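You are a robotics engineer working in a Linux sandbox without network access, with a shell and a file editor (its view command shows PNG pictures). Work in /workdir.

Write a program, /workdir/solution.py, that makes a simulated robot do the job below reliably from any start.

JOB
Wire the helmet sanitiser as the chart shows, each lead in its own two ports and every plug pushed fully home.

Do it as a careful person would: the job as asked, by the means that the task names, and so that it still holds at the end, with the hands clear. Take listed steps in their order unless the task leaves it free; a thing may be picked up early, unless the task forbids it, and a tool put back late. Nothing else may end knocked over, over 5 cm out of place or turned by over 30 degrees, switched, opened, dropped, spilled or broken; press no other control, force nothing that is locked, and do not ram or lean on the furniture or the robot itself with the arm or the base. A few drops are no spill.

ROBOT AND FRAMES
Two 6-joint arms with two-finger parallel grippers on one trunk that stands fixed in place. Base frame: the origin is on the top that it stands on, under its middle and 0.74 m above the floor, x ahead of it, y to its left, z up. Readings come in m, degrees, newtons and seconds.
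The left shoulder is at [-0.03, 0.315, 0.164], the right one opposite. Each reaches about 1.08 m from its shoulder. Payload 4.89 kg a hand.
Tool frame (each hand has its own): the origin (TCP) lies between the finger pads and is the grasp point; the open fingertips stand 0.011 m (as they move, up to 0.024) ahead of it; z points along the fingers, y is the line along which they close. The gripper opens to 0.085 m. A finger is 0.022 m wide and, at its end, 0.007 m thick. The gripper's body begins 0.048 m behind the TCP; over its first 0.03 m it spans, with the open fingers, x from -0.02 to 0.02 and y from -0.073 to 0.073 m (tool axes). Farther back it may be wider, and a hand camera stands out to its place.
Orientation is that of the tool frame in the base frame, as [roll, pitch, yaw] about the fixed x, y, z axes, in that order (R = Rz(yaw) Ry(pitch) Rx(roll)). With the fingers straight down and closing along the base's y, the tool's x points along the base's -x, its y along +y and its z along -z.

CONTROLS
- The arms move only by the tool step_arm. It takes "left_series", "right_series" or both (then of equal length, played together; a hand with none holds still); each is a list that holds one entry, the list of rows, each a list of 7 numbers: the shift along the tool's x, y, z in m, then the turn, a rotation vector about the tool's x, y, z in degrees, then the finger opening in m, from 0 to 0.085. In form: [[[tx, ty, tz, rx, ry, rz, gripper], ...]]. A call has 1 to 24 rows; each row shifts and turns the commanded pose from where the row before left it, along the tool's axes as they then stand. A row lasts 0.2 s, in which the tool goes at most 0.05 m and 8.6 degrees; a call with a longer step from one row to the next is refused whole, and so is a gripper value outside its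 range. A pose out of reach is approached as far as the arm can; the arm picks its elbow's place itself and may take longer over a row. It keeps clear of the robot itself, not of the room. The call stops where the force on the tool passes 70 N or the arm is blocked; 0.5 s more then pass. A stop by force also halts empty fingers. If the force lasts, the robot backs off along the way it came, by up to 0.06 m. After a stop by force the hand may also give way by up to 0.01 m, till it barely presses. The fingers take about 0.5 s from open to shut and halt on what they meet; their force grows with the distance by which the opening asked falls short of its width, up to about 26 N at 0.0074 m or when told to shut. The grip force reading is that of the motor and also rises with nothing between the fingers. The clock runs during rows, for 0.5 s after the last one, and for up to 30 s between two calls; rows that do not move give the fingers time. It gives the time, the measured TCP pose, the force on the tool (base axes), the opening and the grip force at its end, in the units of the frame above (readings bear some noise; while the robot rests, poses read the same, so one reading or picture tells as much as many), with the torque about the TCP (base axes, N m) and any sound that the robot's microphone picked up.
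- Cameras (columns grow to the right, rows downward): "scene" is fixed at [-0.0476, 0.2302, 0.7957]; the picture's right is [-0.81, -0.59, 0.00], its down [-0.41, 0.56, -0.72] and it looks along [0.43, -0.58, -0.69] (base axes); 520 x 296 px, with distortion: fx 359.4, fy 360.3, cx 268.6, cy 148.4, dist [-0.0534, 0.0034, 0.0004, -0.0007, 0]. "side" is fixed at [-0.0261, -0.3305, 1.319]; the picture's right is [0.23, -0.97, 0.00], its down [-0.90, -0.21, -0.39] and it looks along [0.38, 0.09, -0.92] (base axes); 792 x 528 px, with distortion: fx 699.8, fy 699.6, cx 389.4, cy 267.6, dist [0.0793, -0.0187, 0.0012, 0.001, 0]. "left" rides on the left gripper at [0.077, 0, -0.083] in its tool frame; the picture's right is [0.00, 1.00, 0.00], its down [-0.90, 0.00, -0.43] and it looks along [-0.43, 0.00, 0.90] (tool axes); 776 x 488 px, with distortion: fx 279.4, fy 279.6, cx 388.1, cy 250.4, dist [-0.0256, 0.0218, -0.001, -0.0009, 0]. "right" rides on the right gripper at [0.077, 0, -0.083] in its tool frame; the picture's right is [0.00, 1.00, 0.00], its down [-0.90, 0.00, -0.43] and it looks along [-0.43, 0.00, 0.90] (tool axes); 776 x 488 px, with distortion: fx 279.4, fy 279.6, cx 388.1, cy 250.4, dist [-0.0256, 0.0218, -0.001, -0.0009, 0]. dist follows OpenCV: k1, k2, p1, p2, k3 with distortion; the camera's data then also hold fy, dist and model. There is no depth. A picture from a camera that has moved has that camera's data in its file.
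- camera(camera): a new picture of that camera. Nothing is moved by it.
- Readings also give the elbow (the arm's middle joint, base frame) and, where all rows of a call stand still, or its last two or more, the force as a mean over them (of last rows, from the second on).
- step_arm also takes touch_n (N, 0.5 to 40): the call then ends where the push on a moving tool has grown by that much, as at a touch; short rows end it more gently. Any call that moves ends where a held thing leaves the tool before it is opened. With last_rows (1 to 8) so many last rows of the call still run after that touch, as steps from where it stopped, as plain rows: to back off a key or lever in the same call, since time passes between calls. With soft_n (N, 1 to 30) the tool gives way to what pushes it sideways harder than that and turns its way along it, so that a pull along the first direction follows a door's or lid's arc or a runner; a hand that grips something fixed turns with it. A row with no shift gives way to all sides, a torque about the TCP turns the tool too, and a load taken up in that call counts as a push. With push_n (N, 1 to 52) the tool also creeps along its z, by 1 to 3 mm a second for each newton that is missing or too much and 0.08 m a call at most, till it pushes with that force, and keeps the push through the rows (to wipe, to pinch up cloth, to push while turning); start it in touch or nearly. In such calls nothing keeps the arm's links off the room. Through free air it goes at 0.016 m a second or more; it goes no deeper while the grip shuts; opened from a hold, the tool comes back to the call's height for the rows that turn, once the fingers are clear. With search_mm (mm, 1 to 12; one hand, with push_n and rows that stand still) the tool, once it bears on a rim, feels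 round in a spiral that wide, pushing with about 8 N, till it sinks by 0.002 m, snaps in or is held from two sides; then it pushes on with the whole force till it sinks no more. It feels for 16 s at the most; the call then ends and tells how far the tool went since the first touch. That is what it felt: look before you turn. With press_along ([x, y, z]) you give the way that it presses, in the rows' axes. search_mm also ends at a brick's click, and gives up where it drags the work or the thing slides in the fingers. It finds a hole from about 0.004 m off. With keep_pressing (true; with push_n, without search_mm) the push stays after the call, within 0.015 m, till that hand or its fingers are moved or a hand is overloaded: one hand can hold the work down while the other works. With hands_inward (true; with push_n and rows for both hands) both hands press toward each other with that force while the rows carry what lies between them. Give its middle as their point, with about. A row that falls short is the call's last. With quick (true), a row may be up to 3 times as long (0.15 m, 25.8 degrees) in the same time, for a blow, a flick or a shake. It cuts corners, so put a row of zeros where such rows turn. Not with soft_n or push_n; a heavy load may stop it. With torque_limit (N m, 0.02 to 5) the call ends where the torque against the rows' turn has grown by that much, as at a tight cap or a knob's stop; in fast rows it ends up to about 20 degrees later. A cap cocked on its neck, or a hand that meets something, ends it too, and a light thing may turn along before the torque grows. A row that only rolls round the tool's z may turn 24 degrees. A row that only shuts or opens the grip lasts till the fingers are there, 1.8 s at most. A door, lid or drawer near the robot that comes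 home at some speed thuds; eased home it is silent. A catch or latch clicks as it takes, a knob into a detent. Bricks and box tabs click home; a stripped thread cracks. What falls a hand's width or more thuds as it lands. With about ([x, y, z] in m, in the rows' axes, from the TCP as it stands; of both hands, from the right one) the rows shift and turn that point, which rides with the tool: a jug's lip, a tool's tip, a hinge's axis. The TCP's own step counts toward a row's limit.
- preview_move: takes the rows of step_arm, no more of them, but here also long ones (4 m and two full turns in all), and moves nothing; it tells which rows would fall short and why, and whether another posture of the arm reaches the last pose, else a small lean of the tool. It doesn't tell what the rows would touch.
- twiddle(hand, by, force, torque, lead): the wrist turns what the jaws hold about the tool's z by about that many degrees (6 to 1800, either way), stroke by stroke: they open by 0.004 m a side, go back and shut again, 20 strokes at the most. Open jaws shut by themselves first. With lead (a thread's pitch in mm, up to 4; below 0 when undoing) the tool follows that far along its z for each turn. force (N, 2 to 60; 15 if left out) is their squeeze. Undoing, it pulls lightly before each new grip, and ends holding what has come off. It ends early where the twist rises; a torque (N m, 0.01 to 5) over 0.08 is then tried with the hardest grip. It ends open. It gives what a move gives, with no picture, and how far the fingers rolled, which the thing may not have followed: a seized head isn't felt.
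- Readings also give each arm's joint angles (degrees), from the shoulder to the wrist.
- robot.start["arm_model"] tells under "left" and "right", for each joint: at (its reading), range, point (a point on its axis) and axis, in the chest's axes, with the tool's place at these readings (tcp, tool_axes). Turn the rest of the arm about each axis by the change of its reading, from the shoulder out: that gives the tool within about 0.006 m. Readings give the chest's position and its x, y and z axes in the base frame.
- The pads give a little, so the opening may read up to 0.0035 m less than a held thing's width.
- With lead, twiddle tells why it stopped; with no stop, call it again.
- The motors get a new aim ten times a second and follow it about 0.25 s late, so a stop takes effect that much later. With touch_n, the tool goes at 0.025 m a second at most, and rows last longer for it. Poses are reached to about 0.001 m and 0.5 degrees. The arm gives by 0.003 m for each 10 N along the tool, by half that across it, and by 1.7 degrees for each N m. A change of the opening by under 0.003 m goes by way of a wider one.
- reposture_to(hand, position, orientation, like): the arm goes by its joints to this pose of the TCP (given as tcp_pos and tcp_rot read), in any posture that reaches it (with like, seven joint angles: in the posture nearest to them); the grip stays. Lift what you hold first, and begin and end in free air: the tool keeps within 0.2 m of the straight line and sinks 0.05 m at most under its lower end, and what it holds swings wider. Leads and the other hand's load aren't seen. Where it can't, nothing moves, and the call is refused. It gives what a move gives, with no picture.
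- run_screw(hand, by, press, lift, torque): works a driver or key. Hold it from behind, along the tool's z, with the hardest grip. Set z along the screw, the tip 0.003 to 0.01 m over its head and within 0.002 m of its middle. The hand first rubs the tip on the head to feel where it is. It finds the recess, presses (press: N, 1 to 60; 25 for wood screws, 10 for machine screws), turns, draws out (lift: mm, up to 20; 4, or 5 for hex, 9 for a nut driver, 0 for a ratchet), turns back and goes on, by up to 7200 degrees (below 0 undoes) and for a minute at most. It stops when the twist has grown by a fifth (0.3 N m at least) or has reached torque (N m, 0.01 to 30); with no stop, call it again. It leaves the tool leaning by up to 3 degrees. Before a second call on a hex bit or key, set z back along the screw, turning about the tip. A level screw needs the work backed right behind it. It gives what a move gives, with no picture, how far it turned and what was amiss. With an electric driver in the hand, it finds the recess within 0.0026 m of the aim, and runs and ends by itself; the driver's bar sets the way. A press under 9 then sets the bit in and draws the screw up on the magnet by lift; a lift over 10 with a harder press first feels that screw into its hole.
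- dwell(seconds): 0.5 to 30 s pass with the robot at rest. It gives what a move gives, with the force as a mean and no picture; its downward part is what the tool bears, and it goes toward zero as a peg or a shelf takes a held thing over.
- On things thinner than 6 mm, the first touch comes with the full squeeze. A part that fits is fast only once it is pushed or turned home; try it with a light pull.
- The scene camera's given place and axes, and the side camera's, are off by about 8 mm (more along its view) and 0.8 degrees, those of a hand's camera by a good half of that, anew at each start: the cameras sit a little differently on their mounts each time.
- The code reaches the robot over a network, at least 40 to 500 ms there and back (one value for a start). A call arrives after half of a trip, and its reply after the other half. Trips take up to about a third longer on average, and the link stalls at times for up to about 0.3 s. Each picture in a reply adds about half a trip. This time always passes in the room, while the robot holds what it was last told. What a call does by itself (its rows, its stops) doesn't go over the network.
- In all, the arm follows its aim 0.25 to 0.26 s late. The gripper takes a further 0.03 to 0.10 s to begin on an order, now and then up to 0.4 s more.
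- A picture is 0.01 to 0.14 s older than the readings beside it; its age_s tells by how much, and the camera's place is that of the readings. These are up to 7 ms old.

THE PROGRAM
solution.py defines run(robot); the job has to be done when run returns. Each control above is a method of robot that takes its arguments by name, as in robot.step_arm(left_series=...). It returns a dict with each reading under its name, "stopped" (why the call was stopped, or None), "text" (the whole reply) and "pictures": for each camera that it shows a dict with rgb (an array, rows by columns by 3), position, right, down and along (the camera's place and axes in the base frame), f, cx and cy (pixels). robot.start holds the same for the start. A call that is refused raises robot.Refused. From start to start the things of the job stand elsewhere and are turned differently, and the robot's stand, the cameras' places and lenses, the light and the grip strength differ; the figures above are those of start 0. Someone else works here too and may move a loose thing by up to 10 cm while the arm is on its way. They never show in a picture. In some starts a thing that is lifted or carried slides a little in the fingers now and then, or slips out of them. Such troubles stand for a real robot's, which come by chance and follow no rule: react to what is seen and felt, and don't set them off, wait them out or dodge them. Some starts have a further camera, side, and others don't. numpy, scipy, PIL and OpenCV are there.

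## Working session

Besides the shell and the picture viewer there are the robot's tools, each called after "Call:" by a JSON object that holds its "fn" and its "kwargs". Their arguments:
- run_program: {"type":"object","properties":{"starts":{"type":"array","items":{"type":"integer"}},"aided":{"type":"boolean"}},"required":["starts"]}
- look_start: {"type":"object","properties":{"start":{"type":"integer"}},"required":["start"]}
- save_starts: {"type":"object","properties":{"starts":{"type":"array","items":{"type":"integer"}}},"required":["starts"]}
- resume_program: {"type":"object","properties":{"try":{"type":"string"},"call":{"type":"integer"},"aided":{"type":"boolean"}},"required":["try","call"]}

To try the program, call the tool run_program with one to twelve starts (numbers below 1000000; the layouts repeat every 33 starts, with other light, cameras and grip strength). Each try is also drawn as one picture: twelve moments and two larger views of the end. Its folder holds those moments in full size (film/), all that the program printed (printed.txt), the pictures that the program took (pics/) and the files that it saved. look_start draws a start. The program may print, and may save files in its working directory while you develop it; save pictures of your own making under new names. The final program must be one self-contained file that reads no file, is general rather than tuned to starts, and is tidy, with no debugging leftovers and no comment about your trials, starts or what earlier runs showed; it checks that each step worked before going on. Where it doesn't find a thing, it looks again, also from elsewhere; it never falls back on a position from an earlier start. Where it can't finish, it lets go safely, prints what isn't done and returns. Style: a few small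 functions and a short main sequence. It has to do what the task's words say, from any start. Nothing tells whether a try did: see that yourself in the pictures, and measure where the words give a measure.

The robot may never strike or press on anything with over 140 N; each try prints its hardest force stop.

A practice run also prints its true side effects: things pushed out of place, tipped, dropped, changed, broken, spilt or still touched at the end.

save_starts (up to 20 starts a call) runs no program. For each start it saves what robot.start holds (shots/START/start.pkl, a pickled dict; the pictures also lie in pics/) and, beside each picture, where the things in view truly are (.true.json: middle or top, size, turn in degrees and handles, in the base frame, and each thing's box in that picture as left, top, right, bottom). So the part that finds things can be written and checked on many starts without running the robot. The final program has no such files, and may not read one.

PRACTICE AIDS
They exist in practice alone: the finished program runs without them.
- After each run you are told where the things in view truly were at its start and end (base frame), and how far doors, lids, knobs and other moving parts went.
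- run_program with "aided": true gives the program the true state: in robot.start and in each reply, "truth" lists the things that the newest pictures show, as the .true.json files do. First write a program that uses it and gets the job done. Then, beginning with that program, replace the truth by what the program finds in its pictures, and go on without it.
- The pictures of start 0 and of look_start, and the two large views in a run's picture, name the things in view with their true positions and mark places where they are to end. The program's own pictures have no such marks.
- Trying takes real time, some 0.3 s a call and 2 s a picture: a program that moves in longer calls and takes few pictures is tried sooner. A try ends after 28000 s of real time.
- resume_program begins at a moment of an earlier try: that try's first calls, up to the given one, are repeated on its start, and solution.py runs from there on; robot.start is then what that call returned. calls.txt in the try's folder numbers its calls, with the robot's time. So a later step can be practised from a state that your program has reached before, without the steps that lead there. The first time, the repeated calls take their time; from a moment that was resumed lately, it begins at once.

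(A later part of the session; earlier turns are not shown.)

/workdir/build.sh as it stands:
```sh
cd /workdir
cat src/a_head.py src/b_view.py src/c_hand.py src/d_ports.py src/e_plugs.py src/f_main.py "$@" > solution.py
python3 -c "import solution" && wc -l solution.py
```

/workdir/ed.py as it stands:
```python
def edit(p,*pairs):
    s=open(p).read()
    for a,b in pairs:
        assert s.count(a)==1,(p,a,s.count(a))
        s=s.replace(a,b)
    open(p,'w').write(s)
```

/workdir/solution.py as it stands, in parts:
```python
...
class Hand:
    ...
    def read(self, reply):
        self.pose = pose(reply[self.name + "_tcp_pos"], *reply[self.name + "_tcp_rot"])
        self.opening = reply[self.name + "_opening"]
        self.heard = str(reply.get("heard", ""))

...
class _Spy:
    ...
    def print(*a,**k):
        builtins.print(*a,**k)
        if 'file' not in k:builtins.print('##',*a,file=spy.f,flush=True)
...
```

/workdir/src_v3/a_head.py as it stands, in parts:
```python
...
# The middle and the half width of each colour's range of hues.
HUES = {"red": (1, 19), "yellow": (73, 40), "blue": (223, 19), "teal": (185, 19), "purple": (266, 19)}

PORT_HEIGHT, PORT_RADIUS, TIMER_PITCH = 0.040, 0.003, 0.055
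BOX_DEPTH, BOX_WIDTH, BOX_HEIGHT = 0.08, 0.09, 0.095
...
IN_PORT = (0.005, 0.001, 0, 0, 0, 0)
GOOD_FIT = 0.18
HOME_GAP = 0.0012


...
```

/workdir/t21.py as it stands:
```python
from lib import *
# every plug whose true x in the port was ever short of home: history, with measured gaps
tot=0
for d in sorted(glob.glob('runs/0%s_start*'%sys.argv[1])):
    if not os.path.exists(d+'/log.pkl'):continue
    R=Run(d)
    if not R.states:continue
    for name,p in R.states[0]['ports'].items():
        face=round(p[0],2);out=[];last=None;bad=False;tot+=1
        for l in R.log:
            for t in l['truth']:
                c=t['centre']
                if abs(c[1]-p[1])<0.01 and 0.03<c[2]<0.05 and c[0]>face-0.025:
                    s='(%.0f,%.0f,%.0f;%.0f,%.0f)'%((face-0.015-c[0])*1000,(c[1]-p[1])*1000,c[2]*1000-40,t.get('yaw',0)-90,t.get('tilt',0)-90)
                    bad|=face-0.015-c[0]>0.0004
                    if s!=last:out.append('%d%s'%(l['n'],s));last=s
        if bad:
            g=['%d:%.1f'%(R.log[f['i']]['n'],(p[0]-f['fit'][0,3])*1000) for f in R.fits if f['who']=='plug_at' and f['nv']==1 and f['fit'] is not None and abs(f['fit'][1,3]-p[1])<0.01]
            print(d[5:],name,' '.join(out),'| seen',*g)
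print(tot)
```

```bash
cd /workdir && python3 rep.py 021; python3 t21.py 21; for s in 155 195; do grep -E "ACT|insert<connect<do_next l 10|move<push_home|set_grip<release<push_home" runs/021_start$s/trace.txt | sed -E "s/\{'push_n.*about': \[[^]]*\]\}//; s/ \((left|right) hand\)[^{]*//; s/'the left tool went since the first touch'//" | cut -c1-200; done
```

```text
start139 [2 F 1 3 U O] grip 32 gap -1.3..0.5 err L9 R10 P0/7 none [] extra 0 touch 6 slide 1.0 presses 6 6
start155 [2 U aO 1 3 O aF F] grip 20 gap -1.3..0.1 err L4 R6 P0/6 none [] extra 0 touch 7 slide 1.1 presses 6 6
start195 [2 U F aO 1 3 O] grip 39 gap -1.1..0.7 err L6 R11 P0/8 none [] extra 0 touch 7 slide 1.3 presses 6 6
18
63   # ACT connect 2 left (289.2,-12.6,7.0|0.0,0.0,-10.9) (339.7,-44.8,39.9|0.0,0.0,0.0) G0
75 insert<connect<do_next l 10  104.9 [317.  -45.4  60.7] [179.9, 7.3, -179.5] f [-0.5, 0.6, -0.6] o 0.0137 19.4 stopped in row 10{: [0.0065, 0.0001, 0.0002], 'heard': 'snap'}
76 move<push_home<connect l 20 {'touch_n': 15} 107.3 [317.2 -45.3  60.8] [179.9, 6.7, -179.7] f [-0.1, 0.0, 0.0] o 0.0137 19.6 stopped in row 8
77 set_grip<release<push_home l 2  108.7 [317.1 -45.3  60.8] [179.8, 7.4, -179.7] f [-0.4, 0.5, 0.3] o 0.0281 0.0  
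88   # ACT connect UV LAMP left (248.7,-207.6,7.0|0.0,0.0,3.1) (339.5,-224.7,40.0|0.0,0.0,0.0) G0
100 insert<connect<do_next l 10  142.9 [ 318.6 -225.1   59.8] [179.9, 8.4, -179.5] f [-1.0, 0.7, 0.4] o 0.0138 20.5 stopped in row 10{: [0.0069, 0.0, 0.0003], 'heard': 'snap'}
101 move<push_home<connect l 20 {'touch_n': 15} 145.3 [ 318.7 -225.    59.9] [-180.0, 8.1, -179.7] f [-1.3, 0.3, 0.5] o 0.0138 20.2 stopped in row 8
102 set_grip<release<push_home l 2  146.8 [ 318.7 -225.    59.8] [-180.0, 8.1, -179.7] f [0.4, -0.5, 0.4] o 0.028 0.1  
113   # ACT set_aside OZONE left (280.6,50.5,7.0|0.0,0.0,-1.6) (311.5,99.2,7.0|0.0,0.0,0.0) G0
130   # ACT connect 1 left (272.8,135.0,7.0|0.0,0.0,-9.4) (339.6,10.4,39.8|0.0,0.0,0.0) G0
141 insert<connect<do_next l 10  208.0 [317.7  10.1  59.7] [179.7, 8.2, 179.5] f [-1.2, -0.5, -0.2] o 0.0141 19.8 stopped in row 10{: [0.0069, 0.0002, 0.0003], 'heard': 'snap'}
142 move<push_home<connect l 20 {'touch_n': 15} 210.2 [317.7  10.1  59.7] [179.6, 8.1, 179.4] f [-0.8, -0.4, -1.1] o 0.0141 19.3 stopped in row 7
143 set_grip<release<push_home l 2  212.0 [317.7  10.1  59.7] [179.6, 8.1, 179.4] f [-0.4, 0.0, 0.5] o 0.0279 0.0  
154   # ACT connect 3 left (267.3,-281.5,7.0|0.0,0.0,-22.9) (339.8,-100.1,40.0|0.0,0.0,0.0) G0
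165 insert<connect<do_next l 10  245.9 [318.  -99.9  60.4] [-179.9, 7.2, -179.9] f [-1.2, 0.4, 0.0] o 0.0136 19.9 stopped in row 10{: [0.0065, 0.0, 0.0001], 'heard': 'snap'}
166 move<push_home<connect l 20 {'touch_n': 15} 248.4 [318.1 -99.9  60.5] [180.0, 6.8, -180.0] f [-0.7, 0.0, 0.0] o 0.0136 19.5 stopped in row 8
167 set_grip<release<push_home l 2  249.8 [318.  -99.9  60.5] [180.0, 7.5, -180.0] f [0.3, -0.7, -0.3] o 0.0279 0.1  
178   # ACT connect OZONE left (310.9,96.1,7.0|0.0,0.0,-24.0) (339.5,135.4,39.9|0.0,0.0,0.0) G0
189 insert<connect<do_next l 10  281.6 [317.6 135.   60.1] [179.6, 8.0, -179.8] f [-0.5, -0.1, 0.3] o 0.0138 19.7 stopped in row 10{: [0.0068, 0.0, 0.0001], 'heard': 'snap'}
190 move<push_home<connect l 20 {'touch_n': 15} 283.7 [317.9 135.   60.1] [179.6, 7.4, -179.9] f [-0.5, 0.1, 0.4] o 0.0138 19.3 stopped in row 6
191 set_grip<release<push_home l 2  285.1 [317.8 135.   60.1] [179.5, 8.2, -179.9] f [-0.5, 0.5, 0.0] o 0.0279 0.1  
202   # ACT set_aside FAN left (196.3,-319.1,7.0|0.0,0.0,-11.7) (294.5,-348.8,7.0|0.0,0.0,0.0) G3
220   # ACT connect FAN left (296.6,-349.3,7.0|0.0,0.0,0.0) (340.1,-364.8,39.9|0.0,0.0,0.0) G0
232 insert<connect<do_next l 10  348.3 [ 318.6 -364.6   59.9] [179.7, 7.2, 179.1] f [-1.1, -0.7, -0.3] o 0.0143 19.5 stopped in row 10{: [0.007, 0.0002, 0.0003], 'heard': 'snap'}
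233 move<push_home<connect l 20 {'touch_n': 15} 350.8 [ 318.7 -364.8   60. ] [179.5, 6.7, 179.1] f [-1.2, -0.4, 0.2] o 0.0143 19.6 stopped in row 9
234 set_grip<release<push_home l 2  352.2 [ 318.7 -364.5   59.6] [179.8, 7.1, 179.1] f [-0.5, -0.2, 0.3] o 0.028 0.0  
63   # ACT connect 2 left (318.9,-12.7,7.0|0.0,0.0,4.8) (389.8,-44.6,39.7|0.0,0.0,0.0) G0
75 insert<connect<do_next l 10  83.6 [368.5 -44.9  60.9] [-180.0, 7.6, 179.9] f [-0.2, -0.3, -0.2] o 0.014 38.5 stopped in row 10{: [0.0068, 0.0002, 0.0002], 'heard': 'snap'}
76 move<push_home<connect l 20 {'touch_n': 15} 85.7 [368.7 -44.9  61.1] [179.9, 7.1, 179.9] f [-0.7, -0.6, 0.6] o 0.014 38.9 stopped in row 8
77 set_grip<release<push_home l 2  86.8 [368.7 -45.9  60.9] [179.8, 7.5, 179.8] f [0.0, 0.1, -1.3] o 0.0279 0.2  
88   # ACT connect UV LAMP left (344.3,-210.2,7.0|0.0,0.0,11.8) (389.9,-224.7,40.0|0.0,0.0,0.0) G0
99 insert<connect<do_next l 10  113.3 [ 368.1 -224.8   58.9] [-180.0, 8.1, 179.4] f [-1.3, 0.0, 0.0] o 0.0143 39.0 stopped in row 10{: [0.0068, 0.0001, 0.0003], 'heard': 'snap'}
100 move<push_home<connect l 20 {'touch_n': 15} 115.3 [ 368.3 -224.9   59.1] [179.8, 7.7, 179.4] f [-2.0, 0.3, -0.5] o 0.0143 38.7 stopped in row 7
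101 set_grip<release<push_home l 2  116.5 [ 368.2 -224.9   59.1] [179.7, 8.1, 179.4] f [-0.4, -0.3, -0.4] o 0.0283 0.1  
112   # ACT connect FAN left (346.6,-329.2,7.0|0.0,0.0,5.0) (389.9,-364.6,39.9|0.0,0.0,0.0) G0
123 insert<connect<do_next l 10  141.9 [ 368.2 -364.5   59.8] [-179.6, 8.1, 179.7] f [-1.2, -0.5, 0.5] o 0.0141 38.7 stopped in row 10{: [0.0066, 0.0001, 0.0002], 'heard': 'snap'}
124 move<push_home<connect l 20 {'touch_n': 15} 144.0 [ 368.4 -364.7   60.1] [-179.8, 7.7, 179.8] f [-1.0, -0.4, -0.5] o 0.0141 38.4 stopped in row 7
125 set_grip<release<push_home l 2  145.2 [ 368.3 -364.7   60. ] [-179.9, 8.2, 179.7] f [-1.5, 0.1, -0.2] o 0.0279 0.0  
136   # ACT set_aside OZONE left (338.8,46.5,7.0|0.0,0.0,11.1) (361.5,91.4,7.0|0.0,0.0,0.0) G0
154   # ACT connect 1 left (289.4,129.9,7.0|0.0,0.0,11.4) (389.7,11.0,39.7|0.0,0.0,0.0) G0
165 insert<connect<do_next l 10  195.6 [367.3  10.1  60.8] [179.5, 7.2, 179.9] f [-0.5, -0.3, 0.6] o 0.0138 38.8 stopped in row 10{: [0.0068, -0.0002, 0.0002], 'heard': 'snap'}
166 move<push_home<connect l 20 {'touch_n': 15} 197.5 [367.5  10.   61. ] [179.4, 6.7, 179.8] f [-2.1, -0.4, 0.1] o 0.0138 39.2 stopped in row 7
167 set_grip<release<push_home l 2  198.7 [367.3  10.1  61. ] [179.7, 7.3, 179.9] f [-0.1, -0.3, -0.1] o 0.0278 0.1  
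178   # ACT connect 3 left (392.0,-281.4,7.0|0.0,0.0,-17.0) (389.9,-100.2,39.6|0.0,0.0,0.0) G6
189 insert<connect<do_next l 10  226.1 [360.1 -99.8  61.5] [-179.7, 16.2, 179.5] f [-0.7, 1.1, 0.1] o 0.0139 38.9 stopped in row 10{: [0.0073, 0.0005, 0.0003], 'heard': 'snap'}
190 move<push_home<connect l 20 {'touch_n': 15} 228.0 [360.3 -99.7  61.8] [-179.8, 15.8, 179.3] f [-1.2, -0.3, -0.3] o 0.0139 38.6 stopped in row 7
191 set_grip<release<push_home l 2  229.2 [360.2 -99.7  61.7] [-179.9, 16.3, 179.3] f [-0.2, -0.1, -0.7] o 0.0279 0.0  
202   # ACT connect OZONE left (360.8,89.3,7.0|0.0,0.0,-23.7) (389.5,135.4,40.0|0.0,0.0,0.0) G0
214 insert<connect<do_next l 10  255.2 [367.1 135.3  58.6] [179.9, 8.2, 179.9] f [-0.2, -0.8, -0.4] o 0.0139 38.9 stopped in row 10{: [0.0067, 0.0, 0.0003], 'heard': 'snap'}
215 move<push_home<connect l 20 {'touch_n': 15} 257.2 [367.1 135.3  58.6] [179.9, 8.1, 179.9] f [-1.4, 0.2, -0.6] o 0.0139 38.7 stopped in row 7
216 set_grip<release<push_home l 2  258.4 [367.1 135.3  58.6] [179.9, 8.1, 179.9] f [0.0, 0.3, 0.1] o 0.0283 0.1  
```

```bash
cd /workdir && awk 'length>100{print FILENAME": "FNR": "length}' src/[a-f]_*.py; cat > e22.py <<'EOF'
from ed import edit
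edit('src/a_head.py',
('''HUES = {"red": (1, 19), "yellow": (73, 40), "blue": (223, 19), "teal": (185, 19), "purple": (266, 19)}
''','''HUES = {"red": (1, 19), "yellow": (73, 40), "blue": (223, 19),
        "teal": (185, 19), "purple": (266, 19)}
'''),
('''GOOD_FIT = 0.18
HOME_GAP = 0.0012
''','''GOOD_FIT = 0.18  # the largest misfit at which a plug counts as seen
HOME_GAP = 0.0012  # the widest gap, as seen, at which a plug counts as fully home
'''))
EOF
python3 e22.py && sh build.sh && (python3 -m pyflakes solution.py; python3 -m pycodestyle --max-line-length=100 solution.py) 2>&1 | head; tail -c 200 solution.py | cat -A | tail -4; grep -n -i -E "truth|pickle|open\(|start [0-9]|trial|earlier" solution.py; python3 - <<'EOF'
import ast,re
src=open('/workdir/solution.py').read();t=ast.parse(src)
names=[n.name for n in ast.walk(t) if isinstance(n,(ast.FunctionDef,ast.ClassDef))]+[x.id for n in t.body if isinstance(n,ast.Assign) for x in ast.walk(n.targets[0]) if isinstance(x,ast.Name)]+[a.name for n in t.body if isinstance(n,ast.ImportFrom) for a in n.names]
print('unused',[n for n in names if len(re.findall(r'\b'+n+r'\b',src))<2])
print(sorted([(n.end_lineno-n.lineno+1,n.name) for n in ast.walk(t) if isinstance(n,ast.FunctionDef)])[-6:])
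import random
random.seed(5);L=list(range(33));random.shuffle(L)
S=[33*random.randrange(10,30000)+l for l in L];print(S);print(L)
EOF
```

```text
src/a_head.py: 24: 102
892 solution.py
python3.13: No module named pyflakes
python3.13: No module named pycodestyle
    with suppress(Setback):$
        bench.hand.move(OVER_WORK)$
    for name in set(LEAD_OF) - bench.home:$
        print(f"Not done: the {LEAD_OF[name]} plug is not home in port {name}")$
unused ['run', 'OTHER_END']
[(18, 'take_hold'), (19, 'fit_plug'), (20, 'find_holes'), (20, 'mismatch'), (20, 'options'), (23, 'adjust')]
[668518, 668016, 481355, 137332, 143332, 2256, 942614, 6099, 226819, 836871, 233328, 179661, 943722, 180353, 313143, 339500, 215406, 583418, 947697, 733298, 676930, 221788, 196753, 747134, 213213, 966800, 414731, 323423, 23654, 390916, 448990, 179806, 157888]
[4, 30, 17, 19, 13, 12, 2, 27, 10, 24, 18, 9, 21, 8, 6, 29, 15, 11, 3, 5, 1, 28, 7, 14, 0, 32, 20, 23, 26, 31, 25, 22, 16]
```

```bash
cd /workdir && sed -i '/^OTHER_END/d' src/a_head.py && sh build.sh && cp solution.py final_a.py && md5sum solution.py
```

```text
891 solution.py
e62962ef0e791fe9b3930c11f849ad9f  solution.py
```

Call:
{"fn": "run_program", "kwargs": {"starts": [668518,668016,481355,137332,143332,2256,942614,6099,226819,836871]}}

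```text
start 668518: the program ran to its end; ended at 299 s after 247 calls; force stops 0; side effects: none; picture: runs/022_start668518/film.png
truly, at the start (base frame, m): red lead middle [0.234, -0.199, 0.003]; red plug middle [0.338, 0.041, 0.007], turned 95.0 degrees; red plug middle [0.38, -0.417, 0.007], turned 95.0 degrees; yellow lead middle [0.298, -0.183, 0.003]; yellow plug middle [0.374, -0.007, 0.007], turned 97.0 degrees; yellow plug middle [0.415, -0.334, 0.007], turned 97.0 degrees; blue lead middle [0.324, -0.165, 0.003]; blue plug middle [0.378, -0.055, 0.007], turned 99.0 degrees; blue plug middle [0.41, -0.253, 0.007], turned 99.0 degrees; wiring chart middle [0.647, -0.153, 0.303], turned -91.0 degrees; polisher leaflet middle [0.641, 0.3, 0.303], turned -90.0 degrees; worn pad middle [0.355, 0.202, 0.021], turned -90.0 degrees
truly, at the end (base frame, m): red lead middle [0.287, -0.207, 0.011]; red plug middle [0.425, -0.04, 0.04], turned 90.0 degrees; red plug middle [0.425, -0.415, 0.04], turned 90.0 degrees; yellow lead middle [0.312, -0.042, 0.018]; yellow plug middle [0.425, 0.085, 0.04], turned 90.0 degrees; yellow plug middle [0.425, -0.15, 0.04], turned 90.0 degrees; blue lead middle [0.35, -0.185, 0.028]; blue plug middle [0.425, -0.095, 0.04], turned 90.0 degrees; blue plug middle [0.425, -0.275, 0.04], turned 90.0 degrees; wiring chart middle [0.647, -0.153, 0.303], turned -91.0 degrees; worn pad middle [0.355, 0.202, 0.021], turned -90.0 degrees; pad board middle [0.355, 0.202, 0.004], turned -90.0 degrees

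start 668016: the program ran to its end; ended at 364 s after 245 calls; force stops 0; side effects: none; picture: runs/022_start668016/film.png
truly, at the start (base frame, m): red lead middle [0.18, -0.118, 0.003]; red plug middle [0.276, 0.126, 0.007], turned 97.0 degrees; red plug middle [0.332, -0.33, 0.007], turned 97.0 degrees; yellow lead middle [0.255, -0.135, 0.003]; yellow plug middle [0.325, 0.043, 0.007], turned 101.0 degrees; yellow plug middle [0.379, -0.282, 0.007], turned 97.0 degrees; blue lead middle [0.247, -0.12, 0.005]; blue plug middle [0.305, -0.014, 0.007], turned 95.0 degrees; blue plug middle [0.33, -0.212, 0.007], turned 95.0 degrees; wiring chart middle [0.591, -0.132, 0.303], turned -91.0 degrees; polisher leaflet middle [0.591, 0.35, 0.303], turned -90.0 degrees
truly, at the end (base frame, m): red lead middle [0.233, -0.164, 0.013]; red plug middle [0.375, 0.01, 0.04], turned 90.0 degrees; red plug middle [0.375, -0.365, 0.04], turned 90.0 degrees; yellow lead middle [0.257, 0.013, 0.017]; yellow plug middle [0.375, 0.135, 0.04], turned 90.0 degrees; yellow plug middle [0.375, -0.1, 0.04], turned 90.0 degrees; blue lead middle [0.299, -0.135, 0.027]; blue plug middle [0.375, -0.045, 0.04], turned 90.0 degrees; blue plug middle [0.375, -0.225, 0.039], turned 90.0 degrees; wiring chart middle [0.591, -0.132, 0.303], turned -91.0 degrees

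start 481355: the program ran to its end; ended at 308 s after 247 calls; force stops 0; side effects: none; picture: runs/022_start481355/film.png
truly, at the start (base frame, m): red lead middle [0.157, -0.079, 0.003]; red plug middle [0.322, 0.124, 0.007], turned 79.0 degrees; red plug middle [0.237, -0.328, 0.007], turned 79.0 degrees; yellow lead middle [0.236, -0.116, 0.003]; yellow plug middle [0.302, 0.063, 0.007], turned 100.0 degrees; yellow plug middle [0.361, -0.261, 0.007], turned 100.0 degrees; blue lead middle [0.246, -0.089, 0.003]; blue plug middle [0.295, 0.023, 0.007], turned 101.0 degrees; blue plug middle [0.335, -0.173, 0.007], turned 101.0 degrees; wiring chart middle [0.602, -0.129, 0.303], turned -90.0 degrees; polisher leaflet middle [0.591, 0.35, 0.303], turned -90.0 degrees
truly, at the end (base frame, m): red lead middle [0.234, -0.164, 0.013]; red plug middle [0.375, 0.01, 0.04], turned 90.0 degrees; red plug middle [0.375, -0.365, 0.04], turned 90.0 degrees; yellow lead middle [0.258, 0.012, 0.017]; yellow plug middle [0.375, 0.135, 0.04], turned 90.0 degrees; yellow plug middle [0.375, -0.1, 0.04], turned 90.0 degrees; blue lead middle [0.3, -0.135, 0.028]; blue plug middle [0.375, -0.045, 0.04], turned 90.0 degrees; blue plug middle [0.375, -0.225, 0.04], turned 90.0 degrees; wiring chart middle [0.602, -0.129, 0.303], turned -90.0 degrees

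start 137332: the program ran to its end; ended at 364 s after 246 calls; force stops 0; side effects: none; picture: runs/022_start137332/film.png
truly, at the start (base frame, m): red lead middle [0.221, -0.103, 0.003]; red plug middle [0.402, 0.085, 0.007], turned 75.0 degrees; red plug middle [0.28, -0.358, 0.007], turned 75.0 degrees; yellow lead middle [0.297, -0.131, 0.003]; yellow plug middle [0.4, 0.03, 0.007], turned 89.0 degrees; yellow plug middle [0.389, -0.3, 0.007], turned 88.0 degrees; blue lead middle [0.263, -0.122, 0.004]; blue plug middle [0.367, -0.055, 0.007], turned 69.0 degrees; blue plug middle [0.291, -0.24, 0.007], turned 71.0 degrees; wiring chart middle [0.64, -0.163, 0.303], turned -91.0 degrees; polisher leaflet middle [0.641, 0.3, 0.303], turned -90.0 degrees; worn pad middle [0.355, 0.202, 0.021], turned -90.0 degrees; pad board middle [0.355, 0.202, 0.004], turned -90.0 degrees; spindle thumb nut middle [0.38, 0.35, 0.109], turned -90.0 degrees; clamp flange middle [0.38, 0.35, 0.097], turned -90.0 degrees
truly, at the end (base frame, m): red lead middle [0.283, -0.218, 0.013]; red plug middle [0.425, -0.04, 0.04], turned 89.0 degrees; red plug middle [0.425, -0.415, 0.04], turned 90.0 degrees; yellow lead middle [0.308, -0.038, 0.017]; yellow plug middle [0.425, 0.085, 0.04], turned 90.0 degrees; yellow plug middle [0.425, -0.15, 0.04], turned 90.0 degrees; blue lead middle [0.35, -0.184, 0.028]; blue plug middle [0.425, -0.095, 0.04], turned 89.0 degrees; blue plug middle [0.425, -0.275, 0.04], turned 90.0 degrees; wiring chart middle [0.64, -0.163, 0.303], turned -91.0 degrees; worn pad middle [0.355, 0.202, 0.021], turned -90.0 degrees; pad board middle [0.355, 0.202, 0.004], turned -90.0 degrees

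start 143332: the program ran to its end; ended at 345 s after 233 calls; force stops 0; side effects: none; picture: runs/022_start143332/film.png
truly, at the start (base frame, m): red lead middle [0.236, -0.239, 0.003]; red plug middle [0.363, -0.01, 0.007], turned 89.0 degrees; red plug middle [0.358, -0.47, 0.007], turned 89.0 degrees; yellow lead middle [0.305, -0.205, 0.003]; yellow plug middle [0.409, -0.043, 0.007], turned 88.0 degrees; yellow plug middle [0.397, -0.373, 0.007], turned 88.0 degrees; blue lead middle [0.321, -0.205, 0.003]; blue plug middle [0.371, -0.093, 0.007], turned 101.0 degrees; blue plug middle [0.411, -0.289, 0.007], turned 101.0 degrees; wiring chart middle [0.639, -0.232, 0.303], turned -90.0 degrees; polisher leaflet middle [0.641, 0.25, 0.303], turned -90.0 degrees; worn pad middle [0.355, 0.152, 0.021], turned -90.0 degrees; pad board middle [0.355, 0.152, 0.004], turned -90.0 degrees; spindle thumb nut middle [0.38, 0.3, 0.109], turned -90.0 degrees
truly, at the end (base frame, m): red lead middle [0.283, -0.263, 0.013]; red plug middle [0.425, -0.089, 0.04], turned 89.0 degrees; red plug middle [0.425, -0.465, 0.04], turned 90.0 degrees; yellow lead middle [0.308, -0.088, 0.017]; yellow plug middle [0.425, 0.035, 0.04], turned 89.0 degrees; yellow plug middle [0.425, -0.2, 0.04], turned 90.0 degrees; blue lead middle [0.35, -0.235, 0.028]; blue plug middle [0.425, -0.145, 0.04], turned 90.0 degrees; blue plug middle [0.425, -0.325, 0.04], turned 90.0 degrees; spindle thumb nut middle [0.38, 0.3, 0.109], turned -90.0 degrees; clamp flange middle [0.38, 0.3, 0.097], turned -90.0 degrees; new pad middle [0.38, 0.3, 0.081], turned -90.0 degrees; spindle polisher middle [0.38, 0.3, 0.058], turned -90.0 degrees; polisher leaflet middle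 [0.641, 0.25, 0.303], turned -90.0 degrees; worn pad middle [0.355, 0.152, 0.021], turned -90.0 degrees; wiring chart middle [0.639, -0.232, 0.303], turned -90.0 degrees

start 2256: the program ran to its end; ended at 312 s after 252 calls; force stops 0; side effects: none; picture: runs/022_start2256/film.png
truly, at the start (base frame, m): red lead middle [0.184, -0.079, 0.003]; red plug middle [0.334, 0.136, 0.007], turned 84.0 degrees; red plug middle [0.283, -0.322, 0.007], turned 84.0 degrees; yellow lead middle [0.195, -0.091, 0.003]; yellow plug middle [0.325, 0.049, 0.007], turned 78.0 degrees; yellow plug middle [0.255, -0.273, 0.007], turned 78.0 degrees; blue lead middle [0.244, -0.129, 0.003]; blue plug middle [0.293, -0.016, 0.007], turned 102.0 degrees; blue plug middle [0.334, -0.212, 0.007], turned 102.0 degrees; wiring chart middle [0.596, -0.105, 0.303], turned -88.0 degrees; polisher leaflet middle [0.591, 0.35, 0.303], turned -90.0 degrees
truly, at the end (base frame, m): red lead middle [0.229, -0.17, 0.013]; red plug middle [0.375, 0.01, 0.04], turned 90.0 degrees; red plug middle [0.375, -0.365, 0.04], turned 90.0 degrees; yellow lead middle [0.257, 0.013, 0.017]; yellow plug middle [0.375, 0.135, 0.04], turned 90.0 degrees; yellow plug middle [0.375, -0.1, 0.04], turned 90.0 degrees; blue lead middle [0.3, -0.135, 0.028]; blue plug middle [0.375, -0.045, 0.04], turned 90.0 degrees; blue plug middle [0.375, -0.225, 0.04], turned 90.0 degrees; wiring chart middle [0.596, -0.105, 0.303], turned -88.0 degrees

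start 942614: the program ran to its end; ended at 293 s after 248 calls; force stops 0; side effects: none; picture: runs/022_start942614/film.png
truly, at the start (base frame, m): red lead middle [0.212, -0.104, 0.003]; red plug middle [0.316, 0.136, 0.007], turned 101.0 degrees; red plug middle [0.365, -0.321, 0.007], turned 96.0 degrees; yellow lead middle [0.209, -0.097, 0.003]; yellow plug middle [0.335, 0.048, 0.007], turned 80.0 degrees; yellow plug middle [0.278, -0.276, 0.007], turned 77.0 degrees; blue lead middle [0.218, -0.121, 0.003]; blue plug middle [0.28, -0.017, 0.007], turned 91.0 degrees; blue plug middle [0.294, -0.218, 0.007], turned 94.0 degrees; wiring chart middle [0.591, -0.12, 0.303], turned -90.0 degrees; polisher leaflet middle [0.591, 0.35, 0.303], turned -90.0 degrees; worn pad middle [0.305, 0.252, 0.021], turned -90.0 degrees
truly, at the end (base frame, m): red lead middle [0.234, -0.163, 0.012]; red plug middle [0.375, 0.01, 0.04], turned 90.0 degrees; red plug middle [0.375, -0.364, 0.04], turned 89.0 degrees; yellow lead middle [0.256, 0.018, 0.019]; yellow plug middle [0.375, 0.135, 0.04], turned 90.0 degrees; yellow plug middle [0.375, -0.1, 0.04], turned 90.0 degrees; blue lead middle [0.299, -0.135, 0.029]; blue plug middle [0.375, -0.045, 0.04], turned 90.0 degrees; blue plug middle [0.375, -0.225, 0.04], turned 90.0 degrees; wiring chart middle [0.591, -0.12, 0.303], turned -90.0 degrees

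start 6099: the program ran to its end; ended at 288 s after 245 calls; force stops 0; side effects: none; picture: runs/022_start6099/film.png
truly, at the start (base frame, m): red lead middle [0.223, -0.109, 0.003]; red plug middle [0.356, 0.117, 0.007], turned 88.0 degrees; red plug middle [0.341, -0.343, 0.007], turned 88.0 degrees; yellow lead middle [0.242, -0.133, 0.003]; yellow plug middle [0.326, 0.039, 0.007], turned 94.0 degrees; yellow plug middle [0.352, -0.29, 0.007], turned 95.0 degrees; blue lead middle [0.312, -0.127, 0.003]; blue plug middle [0.389, -0.032, 0.007], turned 86.0 degrees; blue plug middle [0.376, -0.232, 0.007], turned 86.0 degrees; wiring chart middle [0.641, -0.12, 0.303], turned -90.0 degrees; worn pad middle [0.355, 0.252, 0.021], turned -90.0 degrees; pad board middle [0.355, 0.252, 0.004], turned -90.0 degrees
truly, at the end (base frame, m): red lead middle [0.287, -0.154, 0.012]; red plug middle [0.425, 0.01, 0.04], turned 90.0 degrees; red plug middle [0.425, -0.365, 0.04], turned 90.0 degrees; yellow lead middle [0.311, 0.009, 0.018]; yellow plug middle [0.425, 0.135, 0.04], turned 90.0 degrees; yellow plug middle [0.425, -0.1, 0.04], turned 90.0 degrees; blue lead middle [0.35, -0.135, 0.027]; blue plug middle [0.425, -0.045, 0.04], turned 90.0 degrees; blue plug middle [0.425, -0.225, 0.04], turned 90.0 degrees; wiring chart middle [0.641, -0.12, 0.303], turned -90.0 degrees

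start 226819: the program ran to its end; ended at 317 s after 243 calls; force stops 0; side effects: none; picture: runs/022_start226819/film.png
truly, at the start (base frame, m): red lead middle [0.211, -0.254, 0.003]; red plug middle [0.323, -0.023, 0.007], turned 94.0 degrees; red plug middle [0.349, -0.479, 0.007], turned 92.0 degrees; yellow lead middle [0.194, -0.214, 0.003]; yellow plug middle [0.31, -0.062, 0.007], turned 82.0 degrees; yellow plug middle [0.271, -0.39, 0.007], turned 81.0 degrees; blue lead middle [0.208, -0.2, 0.005]; blue plug middle [0.305, -0.129, 0.007], turned 68.0 degrees; blue plug middle [0.245, -0.319, 0.007], turned 69.0 degrees; wiring chart middle [0.603, -0.226, 0.303], turned -90.0 degrees; polisher leaflet middle [0.591, 0.25, 0.303], turned -90.0 degrees; worn pad middle [0.305, 0.152, 0.021], turned -90.0 degrees; pad board middle [0.305, 0.152, 0.004], turned -90.0 degrees
truly, at the end (base frame, m): red lead middle [0.252, -0.238, 0.012]; red plug middle [0.375, -0.09, 0.04], turned 91.0 degrees; red plug middle [0.375, -0.465, 0.04], turned 90.0 degrees; yellow lead middle [0.259, -0.1, 0.019]; yellow plug middle [0.375, 0.035, 0.04], turned 91.0 degrees; yellow plug middle [0.375, -0.2, 0.04], turned 91.0 degrees; blue lead middle [0.299, -0.236, 0.03]; blue plug middle [0.375, -0.145, 0.04], turned 90.0 degrees; blue plug middle [0.375, -0.325, 0.04], turned 91.0 degrees; wiring chart middle [0.603, -0.226, 0.303], turned -90.0 degrees; worn pad middle [0.305, 0.152, 0.021], turned -90.0 degrees; pad board middle [0.305, 0.152, 0.004], turned -90.0 degrees; polisher leaflet middle [0.591, 0.25, 0.303], turned -90.0 degrees

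start 836871: the program ran to its end; ended at 321 s after 228 calls; force stops 0; side effects: none; picture: runs/022_start836871/film.png
truly, at the start (base frame, m): red lead middle [0.207, -0.143, 0.003]; red plug middle [0.342, 0.082, 0.007], turned 88.0 degrees; red plug middle [0.323, -0.378, 0.007], turned 88.0 degrees; yellow lead middle [0.232, -0.144, 0.003]; yellow plug middle [0.34, 0.016, 0.007], turned 86.0 degrees; yellow plug middle [0.317, -0.307, 0.007], turned 92.0 degrees; blue lead middle [0.222, -0.145, 0.005]; blue plug middle [0.263, -0.027, 0.007], turned 108.0 degrees; blue plug middle [0.316, -0.218, 0.007], turned 110.0 degrees; wiring chart middle [0.596, -0.111, 0.303], turned -90.0 degrees
truly, at the end (base frame, m): red lead middle [0.236, -0.155, 0.011]; red plug middle [0.375, 0.01, 0.04], turned 89.0 degrees; red plug middle [0.375, -0.365, 0.04], turned 90.0 degrees; yellow lead middle [0.26, 0.01, 0.019]; yellow plug middle [0.375, 0.135, 0.04], turned 90.0 degrees; yellow plug middle [0.375, -0.1, 0.04], turned 90.0 degrees; blue lead middle [0.3, -0.135, 0.028]; blue plug middle [0.375, -0.045, 0.041], turned 90.0 degrees; blue plug middle [0.375, -0.225, 0.04], turned 90.0 degrees; wiring chart middle [0.596, -0.111, 0.303], turned -90.0 degrees
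```

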